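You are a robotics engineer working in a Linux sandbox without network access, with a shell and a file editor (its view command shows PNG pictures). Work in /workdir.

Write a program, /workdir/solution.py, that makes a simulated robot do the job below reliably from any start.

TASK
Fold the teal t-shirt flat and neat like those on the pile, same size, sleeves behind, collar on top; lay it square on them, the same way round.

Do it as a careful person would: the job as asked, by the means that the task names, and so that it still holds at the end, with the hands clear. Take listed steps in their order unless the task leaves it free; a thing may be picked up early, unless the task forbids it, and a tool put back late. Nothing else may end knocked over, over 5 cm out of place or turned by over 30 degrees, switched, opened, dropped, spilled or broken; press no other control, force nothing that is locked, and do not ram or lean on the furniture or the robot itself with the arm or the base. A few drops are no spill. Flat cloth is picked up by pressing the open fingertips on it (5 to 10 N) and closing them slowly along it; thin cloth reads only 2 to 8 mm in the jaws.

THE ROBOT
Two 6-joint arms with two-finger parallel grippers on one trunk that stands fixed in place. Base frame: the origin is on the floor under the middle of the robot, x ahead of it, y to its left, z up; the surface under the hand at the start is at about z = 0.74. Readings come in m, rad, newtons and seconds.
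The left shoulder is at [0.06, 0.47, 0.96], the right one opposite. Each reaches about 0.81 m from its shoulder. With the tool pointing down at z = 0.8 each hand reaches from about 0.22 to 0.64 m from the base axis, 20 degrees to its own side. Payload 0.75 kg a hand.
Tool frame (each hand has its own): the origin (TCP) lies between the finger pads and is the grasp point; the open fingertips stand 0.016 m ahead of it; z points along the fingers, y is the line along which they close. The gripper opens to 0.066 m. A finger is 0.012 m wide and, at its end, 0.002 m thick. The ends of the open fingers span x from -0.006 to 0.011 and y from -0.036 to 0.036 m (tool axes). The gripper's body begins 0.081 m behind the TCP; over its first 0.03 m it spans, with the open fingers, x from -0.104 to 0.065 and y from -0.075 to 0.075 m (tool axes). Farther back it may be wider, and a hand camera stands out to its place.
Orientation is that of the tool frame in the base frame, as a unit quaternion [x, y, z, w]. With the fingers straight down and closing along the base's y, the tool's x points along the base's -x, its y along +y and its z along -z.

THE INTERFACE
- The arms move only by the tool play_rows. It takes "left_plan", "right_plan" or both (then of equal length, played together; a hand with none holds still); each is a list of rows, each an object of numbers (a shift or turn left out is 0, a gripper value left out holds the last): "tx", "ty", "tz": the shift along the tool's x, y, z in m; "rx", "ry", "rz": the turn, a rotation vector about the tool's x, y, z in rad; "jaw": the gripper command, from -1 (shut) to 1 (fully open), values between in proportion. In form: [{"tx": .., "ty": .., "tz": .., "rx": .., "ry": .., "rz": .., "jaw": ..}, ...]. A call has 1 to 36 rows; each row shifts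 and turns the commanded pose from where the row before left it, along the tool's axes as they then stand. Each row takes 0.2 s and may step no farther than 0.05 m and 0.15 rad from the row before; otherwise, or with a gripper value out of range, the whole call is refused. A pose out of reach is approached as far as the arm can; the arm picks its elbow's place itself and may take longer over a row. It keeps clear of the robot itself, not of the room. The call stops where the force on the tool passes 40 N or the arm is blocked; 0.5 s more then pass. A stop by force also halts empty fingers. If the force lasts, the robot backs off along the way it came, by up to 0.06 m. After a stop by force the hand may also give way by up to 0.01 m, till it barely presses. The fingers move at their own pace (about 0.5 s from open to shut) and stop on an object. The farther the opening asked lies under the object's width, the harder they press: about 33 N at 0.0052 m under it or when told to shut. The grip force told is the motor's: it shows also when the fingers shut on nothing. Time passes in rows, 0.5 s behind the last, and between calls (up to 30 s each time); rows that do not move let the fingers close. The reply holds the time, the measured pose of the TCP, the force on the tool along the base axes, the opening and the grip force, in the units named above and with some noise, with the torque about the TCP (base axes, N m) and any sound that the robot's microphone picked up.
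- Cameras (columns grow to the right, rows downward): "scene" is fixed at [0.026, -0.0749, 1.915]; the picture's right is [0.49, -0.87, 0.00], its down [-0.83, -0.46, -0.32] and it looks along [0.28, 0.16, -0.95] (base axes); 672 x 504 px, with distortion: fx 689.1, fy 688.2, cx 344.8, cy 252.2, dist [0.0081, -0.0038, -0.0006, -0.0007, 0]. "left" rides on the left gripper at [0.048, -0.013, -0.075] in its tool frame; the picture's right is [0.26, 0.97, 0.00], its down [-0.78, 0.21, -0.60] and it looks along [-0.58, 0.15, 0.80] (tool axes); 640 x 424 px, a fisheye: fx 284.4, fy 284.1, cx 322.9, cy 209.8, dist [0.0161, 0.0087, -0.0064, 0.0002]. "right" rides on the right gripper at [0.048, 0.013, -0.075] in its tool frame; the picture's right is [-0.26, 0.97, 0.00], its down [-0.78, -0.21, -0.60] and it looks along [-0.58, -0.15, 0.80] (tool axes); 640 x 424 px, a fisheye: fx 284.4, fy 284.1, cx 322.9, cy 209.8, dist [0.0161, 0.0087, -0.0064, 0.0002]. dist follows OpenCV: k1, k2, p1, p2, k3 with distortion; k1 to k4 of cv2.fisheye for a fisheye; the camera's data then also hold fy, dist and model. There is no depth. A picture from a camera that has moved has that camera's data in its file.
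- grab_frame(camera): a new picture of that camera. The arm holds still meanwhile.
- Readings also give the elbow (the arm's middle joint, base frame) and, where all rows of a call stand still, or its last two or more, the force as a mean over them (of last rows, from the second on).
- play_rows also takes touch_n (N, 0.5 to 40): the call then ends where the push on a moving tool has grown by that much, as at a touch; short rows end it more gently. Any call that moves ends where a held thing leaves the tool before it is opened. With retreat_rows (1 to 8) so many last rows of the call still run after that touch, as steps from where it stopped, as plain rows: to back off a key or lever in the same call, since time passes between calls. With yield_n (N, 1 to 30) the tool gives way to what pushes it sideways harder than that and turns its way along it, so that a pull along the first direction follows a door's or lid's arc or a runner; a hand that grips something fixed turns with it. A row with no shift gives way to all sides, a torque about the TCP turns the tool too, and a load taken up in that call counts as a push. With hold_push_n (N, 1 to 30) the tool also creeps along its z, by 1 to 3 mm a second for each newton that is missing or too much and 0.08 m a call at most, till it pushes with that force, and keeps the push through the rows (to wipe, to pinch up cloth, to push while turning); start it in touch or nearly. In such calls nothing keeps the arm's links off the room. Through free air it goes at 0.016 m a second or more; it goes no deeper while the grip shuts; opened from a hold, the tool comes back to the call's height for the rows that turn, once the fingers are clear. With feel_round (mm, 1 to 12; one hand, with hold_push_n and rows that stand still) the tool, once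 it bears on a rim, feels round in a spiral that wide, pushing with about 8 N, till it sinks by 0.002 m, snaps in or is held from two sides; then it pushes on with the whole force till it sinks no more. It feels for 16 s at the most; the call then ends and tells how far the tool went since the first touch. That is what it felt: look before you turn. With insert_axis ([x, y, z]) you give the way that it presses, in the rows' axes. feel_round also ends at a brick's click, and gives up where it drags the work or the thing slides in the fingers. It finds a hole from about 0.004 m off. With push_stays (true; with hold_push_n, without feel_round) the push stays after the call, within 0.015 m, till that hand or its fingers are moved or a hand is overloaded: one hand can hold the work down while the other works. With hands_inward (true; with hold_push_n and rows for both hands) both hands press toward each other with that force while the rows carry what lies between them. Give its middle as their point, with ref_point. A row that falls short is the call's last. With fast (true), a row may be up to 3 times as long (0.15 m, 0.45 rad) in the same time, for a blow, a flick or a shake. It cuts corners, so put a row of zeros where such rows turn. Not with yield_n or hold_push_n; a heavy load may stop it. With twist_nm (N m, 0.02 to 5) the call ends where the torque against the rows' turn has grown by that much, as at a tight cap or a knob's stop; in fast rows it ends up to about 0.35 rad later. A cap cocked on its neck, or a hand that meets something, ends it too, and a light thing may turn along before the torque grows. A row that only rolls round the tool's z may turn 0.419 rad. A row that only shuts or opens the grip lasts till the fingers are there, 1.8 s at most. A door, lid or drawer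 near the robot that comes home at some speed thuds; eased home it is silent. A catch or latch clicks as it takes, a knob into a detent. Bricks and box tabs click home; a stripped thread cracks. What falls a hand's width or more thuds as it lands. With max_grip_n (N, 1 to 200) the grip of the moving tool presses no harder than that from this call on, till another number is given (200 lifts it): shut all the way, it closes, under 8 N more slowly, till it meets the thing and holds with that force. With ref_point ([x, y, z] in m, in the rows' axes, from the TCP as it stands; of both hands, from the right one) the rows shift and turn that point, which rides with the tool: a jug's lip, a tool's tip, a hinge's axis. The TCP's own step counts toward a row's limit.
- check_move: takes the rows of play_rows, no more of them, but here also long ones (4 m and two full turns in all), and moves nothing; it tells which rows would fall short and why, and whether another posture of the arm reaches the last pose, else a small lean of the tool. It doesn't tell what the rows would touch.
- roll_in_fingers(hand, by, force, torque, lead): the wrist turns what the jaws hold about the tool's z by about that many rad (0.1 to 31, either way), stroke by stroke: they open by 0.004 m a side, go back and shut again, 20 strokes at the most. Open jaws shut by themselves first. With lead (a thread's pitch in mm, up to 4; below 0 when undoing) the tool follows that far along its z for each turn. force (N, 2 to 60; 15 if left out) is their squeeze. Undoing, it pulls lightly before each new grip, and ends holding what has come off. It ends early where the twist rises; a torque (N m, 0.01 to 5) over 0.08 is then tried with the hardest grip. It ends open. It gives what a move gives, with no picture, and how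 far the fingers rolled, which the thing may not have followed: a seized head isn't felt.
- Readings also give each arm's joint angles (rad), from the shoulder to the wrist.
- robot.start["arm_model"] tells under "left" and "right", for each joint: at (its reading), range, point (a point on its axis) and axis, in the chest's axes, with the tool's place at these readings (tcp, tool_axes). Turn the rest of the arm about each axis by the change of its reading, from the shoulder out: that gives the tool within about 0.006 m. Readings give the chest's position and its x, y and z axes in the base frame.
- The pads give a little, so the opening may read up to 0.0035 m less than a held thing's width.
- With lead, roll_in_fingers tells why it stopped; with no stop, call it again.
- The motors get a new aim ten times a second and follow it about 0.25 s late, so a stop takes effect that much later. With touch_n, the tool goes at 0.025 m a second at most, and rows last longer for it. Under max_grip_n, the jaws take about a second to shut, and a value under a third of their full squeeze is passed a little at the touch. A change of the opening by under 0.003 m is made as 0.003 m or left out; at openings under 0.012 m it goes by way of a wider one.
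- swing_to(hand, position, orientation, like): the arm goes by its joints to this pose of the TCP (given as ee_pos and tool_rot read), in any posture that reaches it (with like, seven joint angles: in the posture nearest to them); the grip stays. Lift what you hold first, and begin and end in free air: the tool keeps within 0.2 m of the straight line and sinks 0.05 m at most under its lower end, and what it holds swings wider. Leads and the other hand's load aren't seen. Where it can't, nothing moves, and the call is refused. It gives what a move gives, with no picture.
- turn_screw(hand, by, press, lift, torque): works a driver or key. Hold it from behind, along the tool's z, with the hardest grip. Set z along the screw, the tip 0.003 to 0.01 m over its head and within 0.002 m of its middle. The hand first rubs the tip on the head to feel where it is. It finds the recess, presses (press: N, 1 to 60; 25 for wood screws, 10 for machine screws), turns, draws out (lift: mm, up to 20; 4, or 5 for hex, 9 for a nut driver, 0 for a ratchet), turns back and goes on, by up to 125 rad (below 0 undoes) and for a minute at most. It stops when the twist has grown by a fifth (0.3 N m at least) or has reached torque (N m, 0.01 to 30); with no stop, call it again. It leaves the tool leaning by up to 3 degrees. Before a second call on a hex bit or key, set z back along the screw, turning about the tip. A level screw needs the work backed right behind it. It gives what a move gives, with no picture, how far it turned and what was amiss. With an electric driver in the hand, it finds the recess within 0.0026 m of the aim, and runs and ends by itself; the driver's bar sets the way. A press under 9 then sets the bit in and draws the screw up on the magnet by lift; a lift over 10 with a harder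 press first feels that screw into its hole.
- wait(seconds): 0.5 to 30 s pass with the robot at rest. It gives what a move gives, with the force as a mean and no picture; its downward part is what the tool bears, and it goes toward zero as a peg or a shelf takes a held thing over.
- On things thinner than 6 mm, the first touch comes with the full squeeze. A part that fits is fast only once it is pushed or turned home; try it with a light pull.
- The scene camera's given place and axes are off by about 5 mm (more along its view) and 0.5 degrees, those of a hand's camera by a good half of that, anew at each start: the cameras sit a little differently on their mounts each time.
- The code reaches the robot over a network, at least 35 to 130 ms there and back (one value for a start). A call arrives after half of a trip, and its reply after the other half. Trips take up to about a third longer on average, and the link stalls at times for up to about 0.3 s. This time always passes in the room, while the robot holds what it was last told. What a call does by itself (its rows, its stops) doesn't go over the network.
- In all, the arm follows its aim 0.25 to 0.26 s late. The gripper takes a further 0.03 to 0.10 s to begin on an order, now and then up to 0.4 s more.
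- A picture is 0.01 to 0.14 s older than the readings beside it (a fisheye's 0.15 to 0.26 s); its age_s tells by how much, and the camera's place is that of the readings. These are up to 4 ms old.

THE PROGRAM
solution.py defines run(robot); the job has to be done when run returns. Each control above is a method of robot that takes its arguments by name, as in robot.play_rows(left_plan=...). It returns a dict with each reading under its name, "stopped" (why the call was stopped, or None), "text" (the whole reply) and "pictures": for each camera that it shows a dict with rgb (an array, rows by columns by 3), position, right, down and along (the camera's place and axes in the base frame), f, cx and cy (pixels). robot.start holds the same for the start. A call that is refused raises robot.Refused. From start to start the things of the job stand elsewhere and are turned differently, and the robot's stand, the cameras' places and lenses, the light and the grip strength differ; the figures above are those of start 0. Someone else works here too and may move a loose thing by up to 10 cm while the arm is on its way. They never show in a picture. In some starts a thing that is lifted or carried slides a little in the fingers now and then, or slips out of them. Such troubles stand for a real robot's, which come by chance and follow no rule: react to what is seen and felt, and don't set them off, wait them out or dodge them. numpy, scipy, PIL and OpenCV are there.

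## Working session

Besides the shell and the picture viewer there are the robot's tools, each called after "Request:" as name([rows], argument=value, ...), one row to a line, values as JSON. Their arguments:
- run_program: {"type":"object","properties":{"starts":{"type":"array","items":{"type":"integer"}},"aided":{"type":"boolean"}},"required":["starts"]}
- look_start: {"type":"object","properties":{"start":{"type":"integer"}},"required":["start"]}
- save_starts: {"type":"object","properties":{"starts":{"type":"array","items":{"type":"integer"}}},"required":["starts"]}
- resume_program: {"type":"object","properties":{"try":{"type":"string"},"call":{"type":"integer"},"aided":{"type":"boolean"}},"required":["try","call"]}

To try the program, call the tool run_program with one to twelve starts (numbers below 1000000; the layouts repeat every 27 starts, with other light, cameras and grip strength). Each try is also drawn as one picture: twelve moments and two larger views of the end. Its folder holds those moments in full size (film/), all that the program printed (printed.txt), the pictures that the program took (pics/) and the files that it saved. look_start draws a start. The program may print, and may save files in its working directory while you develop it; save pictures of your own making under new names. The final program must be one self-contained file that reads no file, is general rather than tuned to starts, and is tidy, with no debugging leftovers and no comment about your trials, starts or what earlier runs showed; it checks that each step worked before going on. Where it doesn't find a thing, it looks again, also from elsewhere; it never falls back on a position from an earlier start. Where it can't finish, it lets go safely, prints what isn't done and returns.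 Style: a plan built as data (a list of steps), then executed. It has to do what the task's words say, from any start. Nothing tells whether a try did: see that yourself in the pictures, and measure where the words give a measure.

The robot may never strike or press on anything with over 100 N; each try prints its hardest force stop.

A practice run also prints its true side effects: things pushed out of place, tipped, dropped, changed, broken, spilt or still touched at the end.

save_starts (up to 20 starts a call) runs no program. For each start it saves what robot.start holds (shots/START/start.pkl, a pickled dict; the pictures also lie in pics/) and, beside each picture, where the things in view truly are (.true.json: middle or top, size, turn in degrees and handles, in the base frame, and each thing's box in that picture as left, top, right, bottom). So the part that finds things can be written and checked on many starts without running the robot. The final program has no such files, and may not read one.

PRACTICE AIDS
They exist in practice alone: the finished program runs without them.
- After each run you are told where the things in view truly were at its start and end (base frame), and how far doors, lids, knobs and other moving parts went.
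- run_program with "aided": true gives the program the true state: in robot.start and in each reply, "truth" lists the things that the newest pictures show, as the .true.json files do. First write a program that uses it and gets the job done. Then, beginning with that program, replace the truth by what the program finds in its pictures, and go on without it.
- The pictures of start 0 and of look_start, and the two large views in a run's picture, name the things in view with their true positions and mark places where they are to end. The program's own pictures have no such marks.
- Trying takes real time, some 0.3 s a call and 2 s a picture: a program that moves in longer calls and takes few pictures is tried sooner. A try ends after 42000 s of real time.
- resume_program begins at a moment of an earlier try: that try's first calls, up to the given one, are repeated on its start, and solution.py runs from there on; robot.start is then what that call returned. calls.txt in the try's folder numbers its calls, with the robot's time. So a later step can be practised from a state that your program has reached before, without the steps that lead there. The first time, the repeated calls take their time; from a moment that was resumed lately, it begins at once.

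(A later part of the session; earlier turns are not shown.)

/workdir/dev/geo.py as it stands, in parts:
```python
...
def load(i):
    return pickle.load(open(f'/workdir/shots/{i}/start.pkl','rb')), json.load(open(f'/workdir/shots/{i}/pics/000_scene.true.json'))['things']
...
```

View /workdir/pics/m.png

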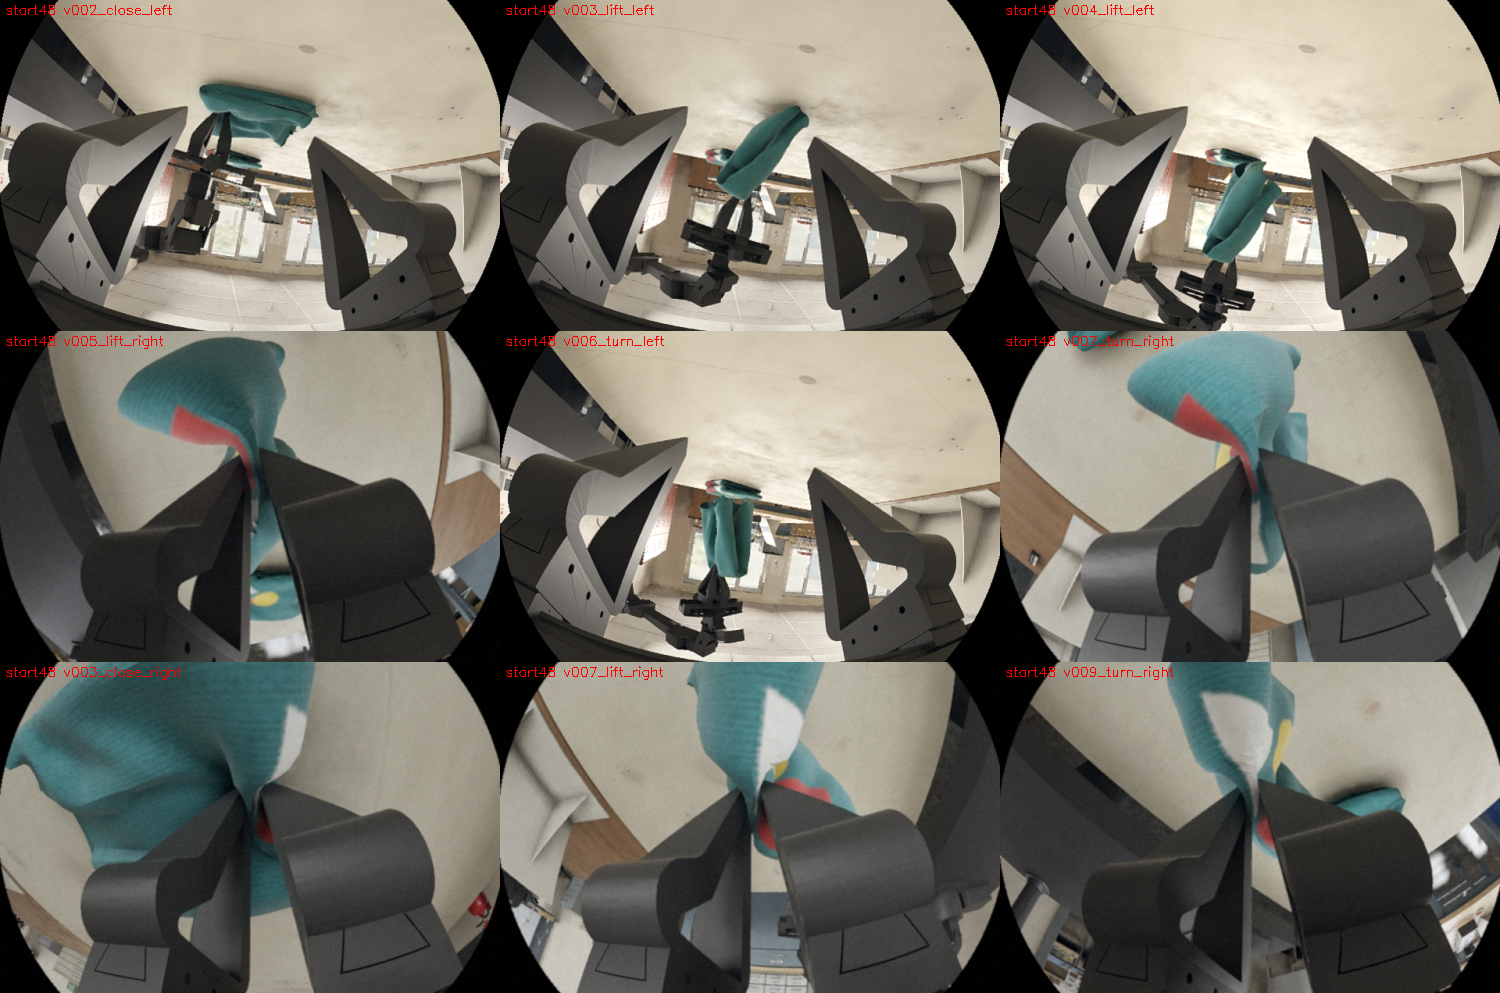

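View /workdir/runs/014_start48/film.png

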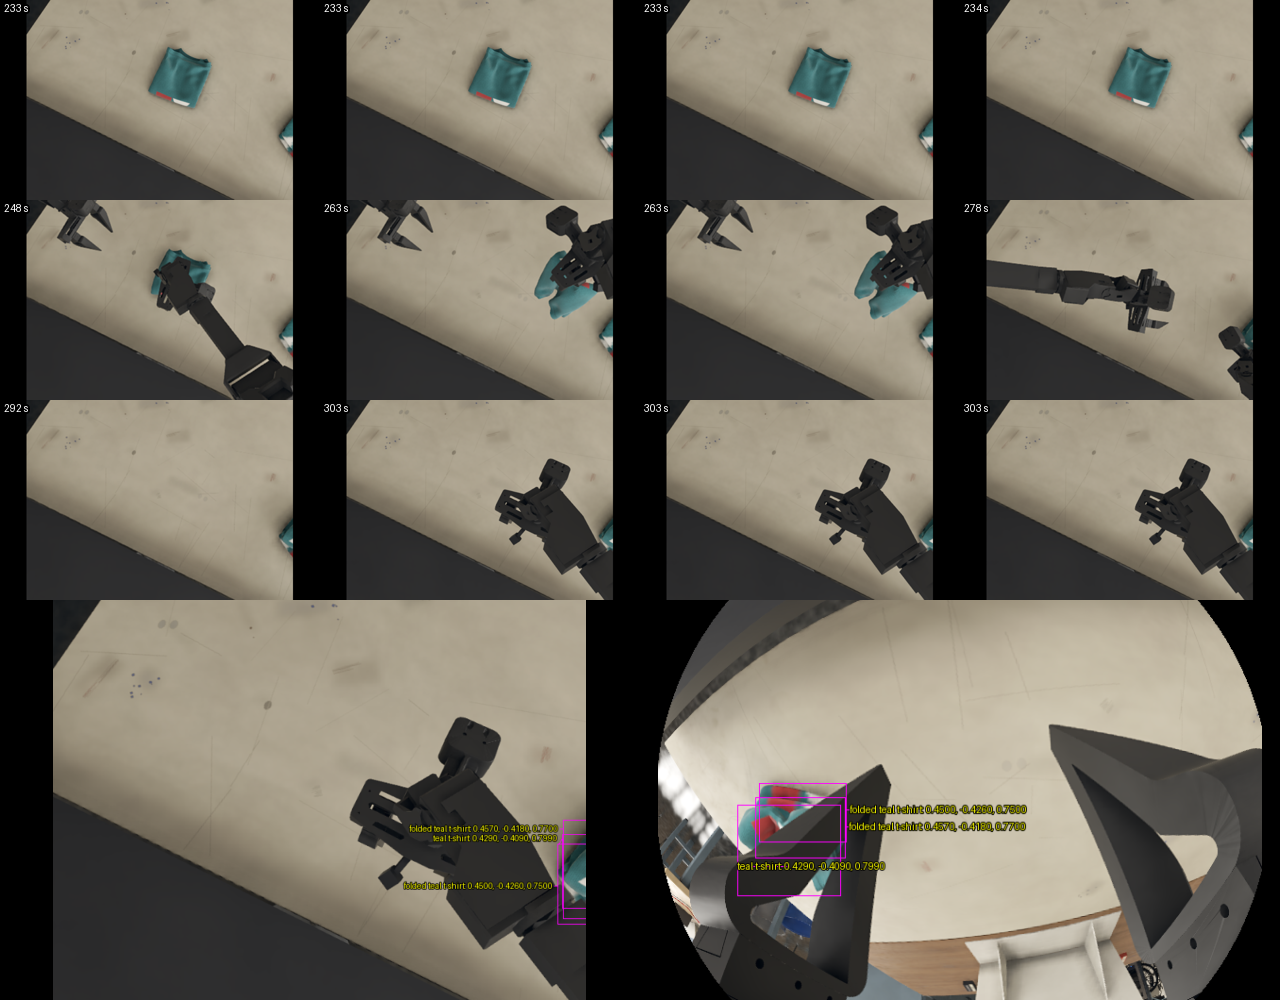

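```bash
cd /workdir/runs; python3 - <<'EOF'
import pickle,cv2,numpy as np,glob
rows=[]
for t in ('down','close'):
    rows.append(np.hstack([cv2.resize(pickle.load(open(sorted(glob.glob(f'012_start{s}/v*_{t}_left.pkl'))[0],'rb'))['rgb'][50:230,150:400,::-1],None,fx=1.5,fy=1.5,interpolation=cv2.INTER_CUBIC) for s in (21,48,102,156)]))
rows.append(np.hstack([cv2.resize(pickle.load(open(sorted(glob.glob(f'012_start{s}/v*_down_right.pkl'))[0],'rb'))['rgb'][50:230,240:490,::-1],None,fx=1.5,fy=1.5,interpolation=cv2.INTER_CUBIC) for s in (21,48,102,156)]))
rows.append(np.hstack([cv2.resize(pickle.load(open(sorted(glob.glob(f'012_start{s}/v*_{t}_left.pkl'))[-1],'rb'))['rgb'][50:230,150:400,::-1],None,fx=1.5,fy=1.5,interpolation=cv2.INTER_CUBIC) for s,t in ((21,'down'),(21,'close'),(48,'down'),(48,'close'))]))
cv2.imwrite('/workdir/pics/m.png',np.vstack(rows))
EOF
grep -h '^close' 012_start{48,102}/log.txt | cut -c1-140
```

```text
close    t=118/222 r xy=[ 0.562 -0.231] h=2.6 a=[-0. -1.  0.] d=[ 2.2 -1.6  0.6] F=[-8.6, -5.7, 11.4] w=2.2 g=14
close    t=118/222 l xy=[ 0.315 -0.148] h=0.4 a=[-47.  20. -20.] d=[-0.  -1.5  0.4] F=[2.5, -9.7, 2.9] w=2.2 g=5
close    t=159/360 l xy=[0.571 0.164] h=1.4 a=[-2.  3.  0.] d=[4.6 4.7 0. ] F=[-7.6, 6.1, 8.7] w=2.6 g=10
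close    t=159/360 r xy=[0.317 0.089] h=0.9 a=[44.  8.  7.] d=[-1.9  2.9  0.4] F=[3.9, 11.7, 2.1] w=2.6 g=13
close    t=199/485 l xy=[0.314 0.084] h=1.9 a=[-92.  -1. -33.] d=[-2.2 -5.3  0. ] F=[-4.8, 2.9, 10.0] w=6.1 g=4
close    t=199/485 r xy=[ 0.309 -0.011] h=3.0 a=[89. -0. 33.] d=[-4.5  5.   1.1] F=[-5.5, -3.9, 9.2] w=3.5 g=5
close    t=110/216 r xy=[ 0.56  -0.234] h=3.6 a=[-0. -0.  0.] d=[ 2.3 -4.   1.6] F=[-6.9, -4.2, 10.9] w=2.5 g=5
close    t=110/216 l xy=[ 0.311 -0.148] h=0.4 a=[-47.  20. -20.] d=[-1.8 -1.3  0.6] F=[2.5, -8.6, 2.5] w=2.2 g=7
close    t=149/343 l xy=[0.568 0.157] h=0.9 a=[-3.  3. -0.] d=[1.7 3.3 0.9] F=[-8.0, 6.4, 9.7] w=2.2 g=33
close    t=149/343 r xy=[0.316 0.085] h=0.9 a=[43.  8.  7.] d=[-1.4  1.3 -0. ] F=[3.8, 11.2, 2.7] w=2.2 g=12
close    t=186/455 l xy=[0.315 0.085] h=1.3 a=[-91.  -1. -33.] d=[-4.6 -3.5 -0.7] F=[-3.7, 2.5, 8.8] w=2.9 g=33
close    t=186/455 r xy=[ 0.316 -0.022] h=2.3 a=[89. -0. 33.] d=[-1.9  1.8 -0.5] F=[-4.8, -5.5, 11.2] w=2.7 g=33
```

View /workdir/pics/m.png

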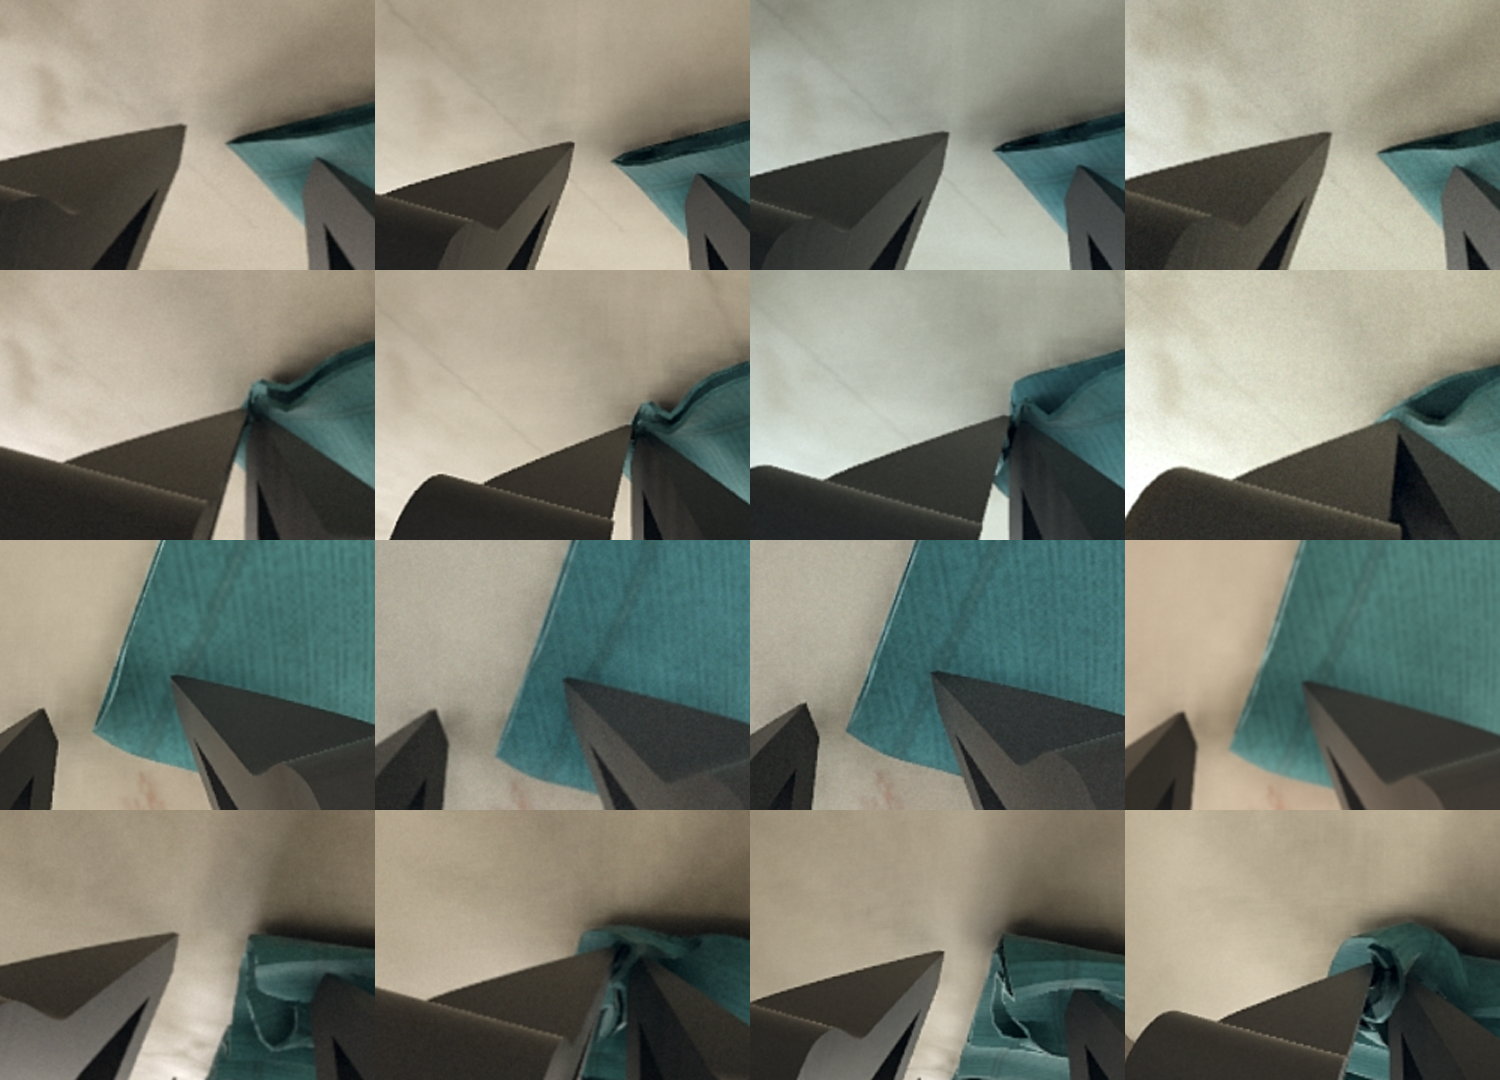

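```bash
cd /workdir/dev; wc -l *.py; cat core.py
```

```text
    6 build.py
   19 calib.py
   49 calib2.py
   28 calib3.py
   49 calib4.py
  203 core.py
  200 core_old.py
   10 cover.py
   40 devlib.py
   26 e1.py
   20 e2.py
   13 e3.py
   60 e4.py
   17 e5.py
   64 e6.py
   15 e7.py
   14 e8.py
   33 e9.py
   18 fric.py
   25 fric2.py
   20 fric3.py
   17 fric4.py
   19 fric5.py
   73 geo.py
  145 job.py
   12 kfit.py
   64 lib0.py
   11 mont.py
  264 rig.py
  208 rig_old.py
   30 vm.py
 1772 total
import numpy as np
import cv2
from scipy.optimize import least_squares
from scipy.spatial.transform import Rotation

HANDS = ("left", "right")
SIDE = {"left": 1.0, "right": -1.0}
TABLE = 0.74            # height of the table top
CLOTH = TABLE + 0.003   # height of the edge of a flat garment
TIP = 0.016             # the fingertips stand this far ahead of the TCP
FULL_OPENING = 0.066
DEG = np.pi / 180

# Half the outline of the open t-shirt: (from the hem toward the collar, sideways).
HALF_OUTLINE = [(0.0, 0.1345), (0.2065, 0.1345), (0.1905, 0.173), (0.264, 0.2175), (0.2915, 0.175),
                (0.3215, 0.115), (0.3465, 0.058), (0.357, 0.046), (0.3465, 0.025), (0.343, 0.0)]
SHIRT = np.array(HALF_OUTLINE + [(u, -v) for u, v in HALF_OUTLINE[-2::-1]])


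# ---------------------------------------------------------------- geometry

def turn(vector):
    """Rotation matrix of a rotation vector."""
    return cv2.Rodrigues(np.asarray(vector, float))[0]


def turn_of(matrix):
    """Rotation vector of a rotation matrix."""
    return Rotation.from_matrix(matrix).as_rotvec()


def unit(angle):
    return np.array([np.cos(angle), np.sin(angle)])


class Frame:
    """A place on the table: u runs along the heading, v to its left."""

    def __init__(self, x, y, heading):
        self.origin, self.heading = np.array([x, y], float), float(heading)
        self.axes = np.array([unit(heading), unit(heading + np.pi / 2)])

    def to_base(self, points):
        return self.origin + np.asarray(points, float) @ self.axes

    def to_own(self, points):
        return (np.asarray(points, float) - self.origin) @ self.axes.T

    def numbers(self):
        return np.r_[self.origin, self.heading]


def outside_by(polygon, points):
    """Signed distance of points from a clockwise polygon (positive outside), and its gradient."""
    sides = np.roll(polygon, -1, 0) - polygon
    rel = points[:, None] - polygon
    along = np.clip((rel * sides).sum(-1) / (sides * sides).sum(-1), 0, 1)
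    off = rel - along[..., None] * sides
    nearest = (off * off).sum(-1).argmin(1)
    off, side = off[np.arange(len(points)), nearest], sides[nearest]
    sign = np.where(side[:, 0] * off[:, 1] > side[:, 1] * off[:, 0], 1.0, -1.0)
    distance = (np.linalg.norm(off, axis=1) + 1e-9) * sign
    return distance, off / distance[:, None]


# ---------------------------------------------------------------- arms

class Chain:
    """Kinematics of one arm's six turning joints, in the base frame."""
    USED = [0, 1, 3, 4, 5, 6]

    def __init__(self, model, chest):
        self.at = np.array(model["at"])[self.USED]
        self.range = np.array(model["range"])[self.USED]
        self.points = np.array(model["point"])[self.USED] + chest
        axes = np.array(model["axis"])[self.USED]
        self.axes = axes / np.linalg.norm(axes, axis=1, keepdims=True)
        self.tcp = np.array(model["tcp"]) + chest
        self.tool = Rotation.from_matrix(np.array(model["tool_axes"]).T).as_matrix()
        self.shoulder = self.points[1]

    def solve(self, q):
        """TCP, tool axes and Jacobian at these joint angles."""
        rot, shift, axes, points = np.eye(3), np.zeros(3), [], []
        for axis, point, angle in zip(self.axes, self.points, q - self.at):
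            axes.append(rot @ axis)
            points.append(rot @ point + shift)
            rot = rot @ turn(axis * angle)
            shift = points[-1] - rot @ point
        tcp, axes = rot @ self.tcp + shift, np.array(axes)
        return tcp, rot @ self.tool, np.hstack([np.cross(axes, tcp - np.array(points)), axes]).T

    def forward(self, q):
        return self.solve(q)[:2]

    def inverse(self, position, axes, q):
        """Joint angles near q for a pose, or None."""
        q = np.array(q, float)
        for _ in range(30):
            tcp, rot, jacobian = self.solve(q)
            error = np.r_[position - tcp, turn_of(axes @ rot.T)]
            if np.abs(error).max() < 1e-4:
                return q
            step = np.linalg.solve(jacobian.T @ jacobian + 1e-6 * np.eye(6), jacobian.T @ error)
            q += step * min(1.0, 0.4 / np.abs(step).max())
        return None


# ---------------------------------------------------------------- cameras

class View:
    """One picture with the place and axes (rows: right, down, along) of its camera."""

    def __init__(self, name, picture, joints=None):
        self.name, self.joints, self.rgb = name, joints, np.asarray(picture["rgb"])
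        self.position = np.array(picture["position"], float)
        self.axes = Rotation.from_matrix([picture[k] for k in ("right", "down", "along")]).as_matrix()
        self.told = (self.position, self.axes)
        self.focal = np.array([picture["f"], picture.get("fy", picture["f"])])
        self.centre = np.array([picture["cx"], picture["cy"]])
        self.dist = np.array(picture.get("dist", np.zeros(5)), float)
        self.fisheye = picture.get("model") == "fisheye"

    def _bend(self, angle):
        k, a2 = self.dist, angle * angle
        return 1 + a2 * (k[0] + a2 * (k[1] + a2 * (k[2] + a2 * k[3])))

    def _distort(self, xy):
        k, x, y = self.dist, xy[..., 0], xy[..., 1]
        r2 = x * x + y * y
        gain = 1 + r2 * (k[0] + r2 * (k[1] + r2 * k[4]))
        return np.stack([x * gain + 2 * k[2] * x * y + k[3] * (r2 + 2 * x * x),
                         y * gain + k[2] * (r2 + 2 * y * y) + 2 * k[3] * x * y], -1)

    def pixels(self, points):
        own = (np.asarray(points, float) - self.position) @ self.axes.T
        if self.fisheye:
            radius = np.linalg.norm(own[..., :2], axis=-1, keepdims=True) + 1e-9
            angle = np.minimum(np.arctan2(radius, own[..., 2:]), 1.6)
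            flat = own[..., :2] * angle * self._bend(angle) / radius
        else:
            flat = self._distort(np.clip(own[..., :2] / np.maximum(own[..., 2:], 1e-3), -1.5, 1.5))
        return flat * self.focal + self.centre

    def rays(self, pixels):
        """Unit rays of pixels, in the camera's own axes."""
        seen = (np.asarray(pixels, float) - self.centre) / self.focal
        if self.fisheye:
            radius = np.linalg.norm(seen, axis=-1, keepdims=True) + 1e-9
            angle = radius
            for _ in range(5):
                angle = radius / self._bend(angle)
            return np.concatenate([seen / radius * np.sin(angle), np.cos(angle)], -1)
        flat = seen
        for _ in range(5):
            flat = flat + seen - self._distort(flat)
        rays = np.concatenate([flat, np.ones_like(flat[..., :1])], -1)
        return rays / np.linalg.norm(rays, axis=-1, keepdims=True)


def meet_level(position, axes, rays, height):
    """Where a camera's rays meet a level plane, and how far off that is."""
    rays = rays @ axes
    reach = (height - position[2]) / np.minimum(rays[..., 2], -0.05)
    return position[:2] + reach[..., None] * rays[..., :2], reach


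def classify(rgb):
    """Masks of the teal cloth and of the pale table top, and the picture's teal-ness."""
    smooth = cv2.GaussianBlur(rgb.astype(np.float32), (0, 0), 0.8)
    red, green, blue = smooth.transpose(2, 0, 1)
    tealness = (green + blue) / 2 - red
    cloth = (np.minimum(green, blue) - red > 0.14 * (np.maximum(green, blue) + 25)) & (blue < 1.3 * green)
    cloth = cv2.morphologyEx(cloth.astype(np.uint8), cv2.MORPH_OPEN, np.ones((3, 3))) > 0
    level = np.median(green[cloth]) if cloth.any() else 120.0
    table = ~cloth & (green > 0.92 * level) & (blue > 0.55 * red) & (green > 0.75 * red)
    return cloth, table, tealness


def cloth_edges(view, spacing=4):
    """Pixels (to a fraction) where teal cloth borders on bare table."""
    cloth, table, tealness = classify(view.rgb)
    found = [np.zeros((0, 2))]
    steps = np.arange(-4.0, 7.1, 0.5)
    for contour in cv2.findContours(cloth.astype(np.uint8), cv2.RETR_LIST, cv2.CHAIN_APPROX_NONE)[0]:
        line = contour[:, 0].astype(np.float32)
        if len(line) < 60:
            continue
        ahead = np.roll(line, -4, 0) - np.roll(line, 4, 0)
        normal = np.c_[-ahead[:, 1], ahead[:, 0]] / (np.linalg.norm(ahead, axis=1, keepdims=True) + 1e-6)
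        line, normal = line[::spacing], normal[::spacing]
        probes = (line[:, None] + steps[:, None] * normal[:, None]).astype(np.float32)

        def sample(image):
            return cv2.remap(image.astype(np.float32), probes[..., 0], probes[..., 1], cv2.INTER_LINEAR)

        profile = sample(tealness)
        middle = (profile[:, :3].mean(1) + profile[:, 15:18].mean(1)) / 2
        offset = steps[0] - 0.25 + 0.5 * np.clip(
            0.5 + (profile[:, :17] - middle[:, None]) / 12, 0, 1).sum(1)
        good = (sample(table)[:, -6:].min(1) > 0.5) & (sample(cloth)[:, :3].min(1) > 0.5)
        found.append((line + offset[:, None] * normal)[good])
    return np.vstack(found)
```

```bash
cd /workdir/dev; cat rig.py
```

```text
# ---------------------------------------------------------------- moving

class Trouble(Exception):
    """A step did not work out."""


XY, Z, HEADING, LEAN, OPENING, PUSH = slice(0, 2), 2, 3, slice(4, 6), 6, 7
PARTS = {"xy": XY, "height": Z, "heading": HEADING, "lean": LEAN, "opening": OPENING, "push": PUSH}
STIFFNESS = np.array([240.0, 240, 240, 130, 130, 100])   # of the joints, N m / rad
DOWN = np.diag([-1.0, 1.0, -1.0])


def pose(xy, height, heading=0.0, lean=(0.0, 0.0), opening=FULL_OPENING):
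    """A hand's pose: the point between the fingertips, its height over the table, the heading
    (square to the closing line), the way and angle by which the fingers point off the vertical,
    the opening, and the downward push."""
    return np.array([*xy, height, heading, *lean, opening, 0.0], float)


def changed(p, **parts):
    p = p.copy()
    for name, value in parts.items():
        p[PARTS[name]] = value
    return p


def tool_axes(p):
    return turn([p[LEAN][1], -p[LEAN][0], 0]) @ turn([0, 0, p[HEADING]]) @ DOWN


def tips_from_tcp(axes):
    """From the TCP to the point between the fingertips, at the height of their lower corners."""
    return TIP * axes[:, 2] + [0, 0, min(0.011 * axes[2, 0], -0.006 * axes[2, 0]) - TABLE]


def tcp_of(p):
    return p[:3] - tips_from_tcp(tool_axes(p))


def drawn_back(p, distance):
    """The pose moved back along the fingers."""
    return p - np.r_[distance * tool_axes(p)[:, 2], np.zeros(5)]


class Rig:
    """The robot, commanded in true poses: its joint and camera errors are allowed for."""

    def __init__(self, robot):
        self.robot, self.reading = robot, robot.start
        chest = np.array(robot.start["chest position"], float)
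        self.chain = {h: Chain(robot.start["arm_model"][h], chest) for h in HANDS}
        self.errors = {"left": np.zeros(12), "right": np.zeros(12), "scene": np.zeros(6)}
        self.mount, self.command, self.at = {}, {}, {}
        for hand in HANDS:
            view = View(hand, robot.start["pictures"][hand])
            tcp, axes = self.read_pose(hand)
            self.mount[hand] = (axes.T @ (view.position - tcp), view.axes @ axes)
            self.at[hand] = pose((0, 0), 0)
            self.take_stock(hand)

    def read_pose(self, hand):
        return (np.array(self.reading[hand + "_ee_pos"], float),
                Rotation.from_quat(self.reading[hand + "_tool_rot"]).as_matrix())

    def joints(self, hand):
        return np.array(self.reading[hand + "_joint angles"], float)[Chain.USED]

    def width(self, hand):
        return self.reading[hand + "_gripper_width"]

    def measured(self, hand):
        """The hand's true pose now."""
        tcp, axes = self.chain[hand].forward(self.joints(hand) + self.errors[hand][:6])
        off = axes[:2, 2]
        lean = off / (np.linalg.norm(off) + 1e-9) * np.arccos(np.clip(-axes[2, 2], -1, 1))
        heading = turn_of(turn([-lean[1], lean[0], 0]) @ axes @ DOWN)[2]
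        heading += 2 * np.pi * np.round((self.at[hand][HEADING] - heading) / (2 * np.pi))
        return np.r_[tcp + tips_from_tcp(axes), heading, lean, self.width(hand), 0.0]

    def take_stock(self, hand):
        """Go on from where the hand is, after a move that was cut short."""
        self.command[hand] = (*self.read_pose(hand), self.joints(hand), np.zeros(6))
        self.at[hand] = changed(self.measured(hand), opening=self.at[hand][OPENING])

    def spare_reach(self, hand, p):
        """How much farther out from the shoulder the wrist could go."""
        wrist = tcp_of(p) - 0.2 * tool_axes(p)[:, 2] - self.chain[hand].shoulder
        out, up = np.hypot(wrist[0], wrist[1]), wrist[2]
        if up < 0.094:
            return 0.302 + np.sqrt(max(0.09 - (up - 0.047) ** 2, 0)) - out
        return np.sqrt(max(0.606 ** 2 - up * up, 0)) - out

    def leaned(self, hand, p, level=False, spare=0.025):
        """The pose with the fingers leaned just enough to reach it; level keeps both tips level."""
        way = p[XY] - self.chain[hand].shoulder[:2]
        if level:
            way = unit(p[HEADING]) * (way @ unit(p[HEADING]))
        way = way / np.linalg.norm(way)
        tries = [changed(p, lean=p[LEAN] + way * angle) for angle in np.arange(0, 49, 1.5) * DEG]
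        return max(tries, key=lambda t: min(self.spare_reach(hand, t), spare))

    def rows(self, hand, poses):
        """Rows for these poses. Each joint is led by as much as its friction makes it trail."""
        chain, offset = self.chain[hand], self.errors[hand][:6]
        (tcp, axes, joints, way), rows = self.command[hand], []
        for p in poses:
            goal = chain.inverse(tcp_of(p), tool_axes(p), joints + offset)
            if goal is None:
                raise Trouble(f"the {hand} hand cannot reach {np.round(p[XY], 2)}")
            lever = np.linalg.norm((tcp_of(p) - 0.2 * tool_axes(p)[:, 2] - chain.shoulder)[:2])
            friction = np.array([0.13, 1.5 * lever, 0.42, 0.1, 0.17, 0.22]) * DEG
            sag = np.array([0, 0.73 - 2 * lever, -0.33, 0, 0.2, 0]) * DEG
            way = np.clip(way + 3 * (goal - offset - joints) / friction, -1, 1)
            joints = goal - offset
            give = -p[PUSH] * chain.solve(goal)[2][2] / STIFFNESS
            next_tcp, next_axes = chain.forward(joints + way * friction + sag + give)
            step = np.r_[axes.T @ (next_tcp - tcp), turn_of(axes.T @ next_axes),
                         np.clip(2 * p[OPENING] / FULL_OPENING - 1, -1, 1)]
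            rows.append(dict(zip(("tx", "ty", "tz", "rx", "ry", "rz", "jaw"), step.tolist())))
            tcp, axes = next_tcp, next_axes
        return rows, (tcp, axes, joints, way)

    def play(self, paths, **options):
        """Play lists of poses, one row each; tells whether all rows ran in full."""
        count = max(len(path) for path in paths.values())
        for first in range(0, count, 36):
            parts = {h: (list(path) + [path[-1]] * count)[first:min(first + 36, count)]
                     for h, path in paths.items()}
            made = {h: self.rows(h, part) for h, part in parts.items()}
            self.reading = self.robot.play_rows(**{h + "_plan": m[0] for h, m in made.items()}, **options)
            for hand, (_, command) in made.items():
                self.command[hand], self.at[hand] = command, parts[hand][-1]
            short = self.reading["stopped"] or "out of reach" in self.reading["text"]
            self.note(list(made), short)  # DEV
            if short:
                for hand in made:
                    self.take_stock(hand)
                return False
        return True

    def through(self, goals, speed, spin):
        """Rows along straight legs through each hand's goal poses, the hands keeping in step."""
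        goals = {h: np.atleast_2d(g) for h, g in goals.items()}
        paths = {h: [self.at[h]] for h in goals}
        for leg in range(max(len(g) for g in goals.values())):
            steps = {h: g[min(leg, len(g) - 1)] - paths[h][-1] for h, g in goals.items()}
            seconds = max(max(np.linalg.norm(s[:3]) / speed, np.linalg.norm(s[3:6]) / spin,
                              abs(s[OPENING]) / 0.08, abs(s[PUSH]) / 15)
                          for s in steps.values())
            count = max(1, int(np.ceil(seconds / 0.2 - 0.05)))
            for hand, step in steps.items():
                start = paths[hand][-1]
                paths[hand] += [start + step * k / count for k in range(1, count + 1)]
        return {h: path[1:] for h, path in paths.items()}

    def move(self, goals, speed=0.15, spin=0.55, **options):
        return self.play(self.through(goals, speed, spin), **options)

    def place(self, view, errors=None):
        """The true place and axes of a picture's camera."""
        errors = self.errors[view.name] if errors is None else errors
        if view.name == "scene":
            return view.told[0] + errors[3:], view.told[1] @ turn(errors[:3])
        tcp, axes = self.chain[view.name].forward(view.joints + errors[:6])
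        spot, look = self.mount[view.name]
        return tcp + axes @ (spot + errors[9:]), look @ turn(errors[6:9]) @ axes.T

    def look(self, camera):
        if camera != "scene":
            self.reading = self.robot.wait(seconds=0.5)
        view = View(camera, self.robot.grab_frame(camera=camera)["pictures"][camera])
        if camera != "scene":
            spot, look = self.mount[camera]
            axes = view.axes.T @ look
            view.joints = self.chain[camera].inverse(view.position - axes @ spot, axes, self.joints(camera))
        view.position, view.axes = self.place(view)
        self.keep(view)  # DEV
        return view

    def parked(self, hand):
        return pose((0.32, 0.44 * SIDE[hand]), 0.20, -30 * DEG * SIDE[hand])


# ---------------------------------------------------------------- finding the open shirt

ERROR_SIZES = {"scene": np.r_[[0.4 * DEG] * 3, 0.004, 0.004, 0.008],
               "left": np.r_[np.array([1.5, 1, 1, 4, 3, 4, 0.3, 0.3, 0.3]) * DEG, [0.003] * 3]}
ERROR_SIZES["right"] = ERROR_SIZES["left"]


def edge_points(views, height=CLOTH):
    return np.vstack([meet_level(v.position, v.axes, v.rays(cloth_edges(v)), height)[0] for v in views])


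def fit_shape(shape, guess, leeway, points, first_gate=0.04):
    """The numbers with which an outline best runs through the points, and which points it meets."""
    guess, leeway = np.array(guess, float), np.array(leeway, float)
    numbers = guess
    for gate in np.geomspace(first_gate, 0.003, 16):
        miss = outside_by(shape(numbers), points)[0]
        weight = 1 / (1 + (miss / gate) ** 2) / 0.005
        slope = np.array([np.clip(outside_by(shape(numbers + 1e-4 * step), points)[0] - miss, -1e-4, 1e-4)
                          for step in np.diag(leeway)]) * weight / 1e-4
        numbers = numbers - leeway * np.linalg.solve(slope @ slope.T + np.eye(len(guess)),
                                                     slope @ (miss * weight) + (numbers - guess) / leeway)
    return numbers, np.abs(outside_by(shape(numbers), points)[0]) < 0.005


def cut_off(polygon, beyond):
    """What is left of a polygon without the part where the linear measure is positive."""
    kept = []
    for a, b, far_a, far_b in zip(polygon, np.roll(polygon, -1, 0), beyond, np.roll(beyond, -1)):
        if far_a <= 0:
            kept.append(a)
        if far_a * far_b < 0:
            kept.append(a + (b - a) * far_a / (far_a - far_b))
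    return np.array(kept)


def shirt_shape(numbers, folded=()):
    """The shirt's outline: its frame, then each folded side's width at the hem and the shoulder."""
    outline = SHIRT
    for side, (low, high) in zip(folded, np.reshape(numbers[3:], (-1, 2))):
        outline = cut_off(outline, SIDE[side] * outline[:, 1] - low - (high - low) * outline[:, 0] / 0.335)
    return Frame(*numbers[:3]).to_base(outline)


def calibrate(rig, views, shirt):
    """Fit the joint and camera errors, and the shirt's place, to pictures of the open shirt."""
    names = ("scene", "left", "right")
    cuts = np.cumsum([len(ERROR_SIZES[n]) for n in names])
    sizes = np.concatenate([ERROR_SIZES[n] for n in names] + [[1.0] * 3])
    slots = dict(zip(names + ("shirt",), np.split(np.arange(len(sizes)), cuts)))
    seen = [(view, view.rays(cloth_edges(view))) for view in views]

    def landed(x, view, rays):
        points, reach = meet_level(*rig.place(view, x[slots[view.name]]), rays, CLOTH)
        return Frame(*x[-3:]).to_own(points), reach

    x = np.concatenate([rig.errors[n] for n in names] + [shirt.numbers()])
    for gate in np.geomspace(0.04, 0.004, 18):
        curvature, gradient, misses = np.eye(len(x)), np.r_[(x / sizes)[:-3], 0, 0, 0], []
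        for view, rays in seen:
            if len(rays) < 20:
                continue
            points, reach = landed(x, view, rays)
            miss, normal = outside_by(SHIRT, points)
            weight = min(1, np.sqrt(60 / len(rays))) / (0.001 + reach / view.focal[0]) / (1 + (miss / gate) ** 2)
            slope = np.zeros((len(x), len(rays)))
            for k in np.r_[slots[view.name], slots["shirt"]]:
                moved = landed(x + 1e-4 * sizes * (np.arange(len(x)) == k), view, rays)[0]
                slope[k] = ((moved - points) * normal).sum(1) * weight / 1e-4
            curvature += slope @ slope.T
            gradient += slope @ (miss * weight)
            misses.append(np.abs(miss[np.abs(miss) < 0.02]))
        x = x - np.linalg.solve(curvature, gradient) * sizes
    rig.errors.update({name: x[slots[name]] for name in names})
    for hand in HANDS:
        rig.at[hand] = changed(rig.measured(hand), opening=rig.at[hand][OPENING])
    for view in views:
        view.position, view.axes = rig.place(view)
    return Frame(*x[-3:]), np.median(np.concatenate(misses))
```

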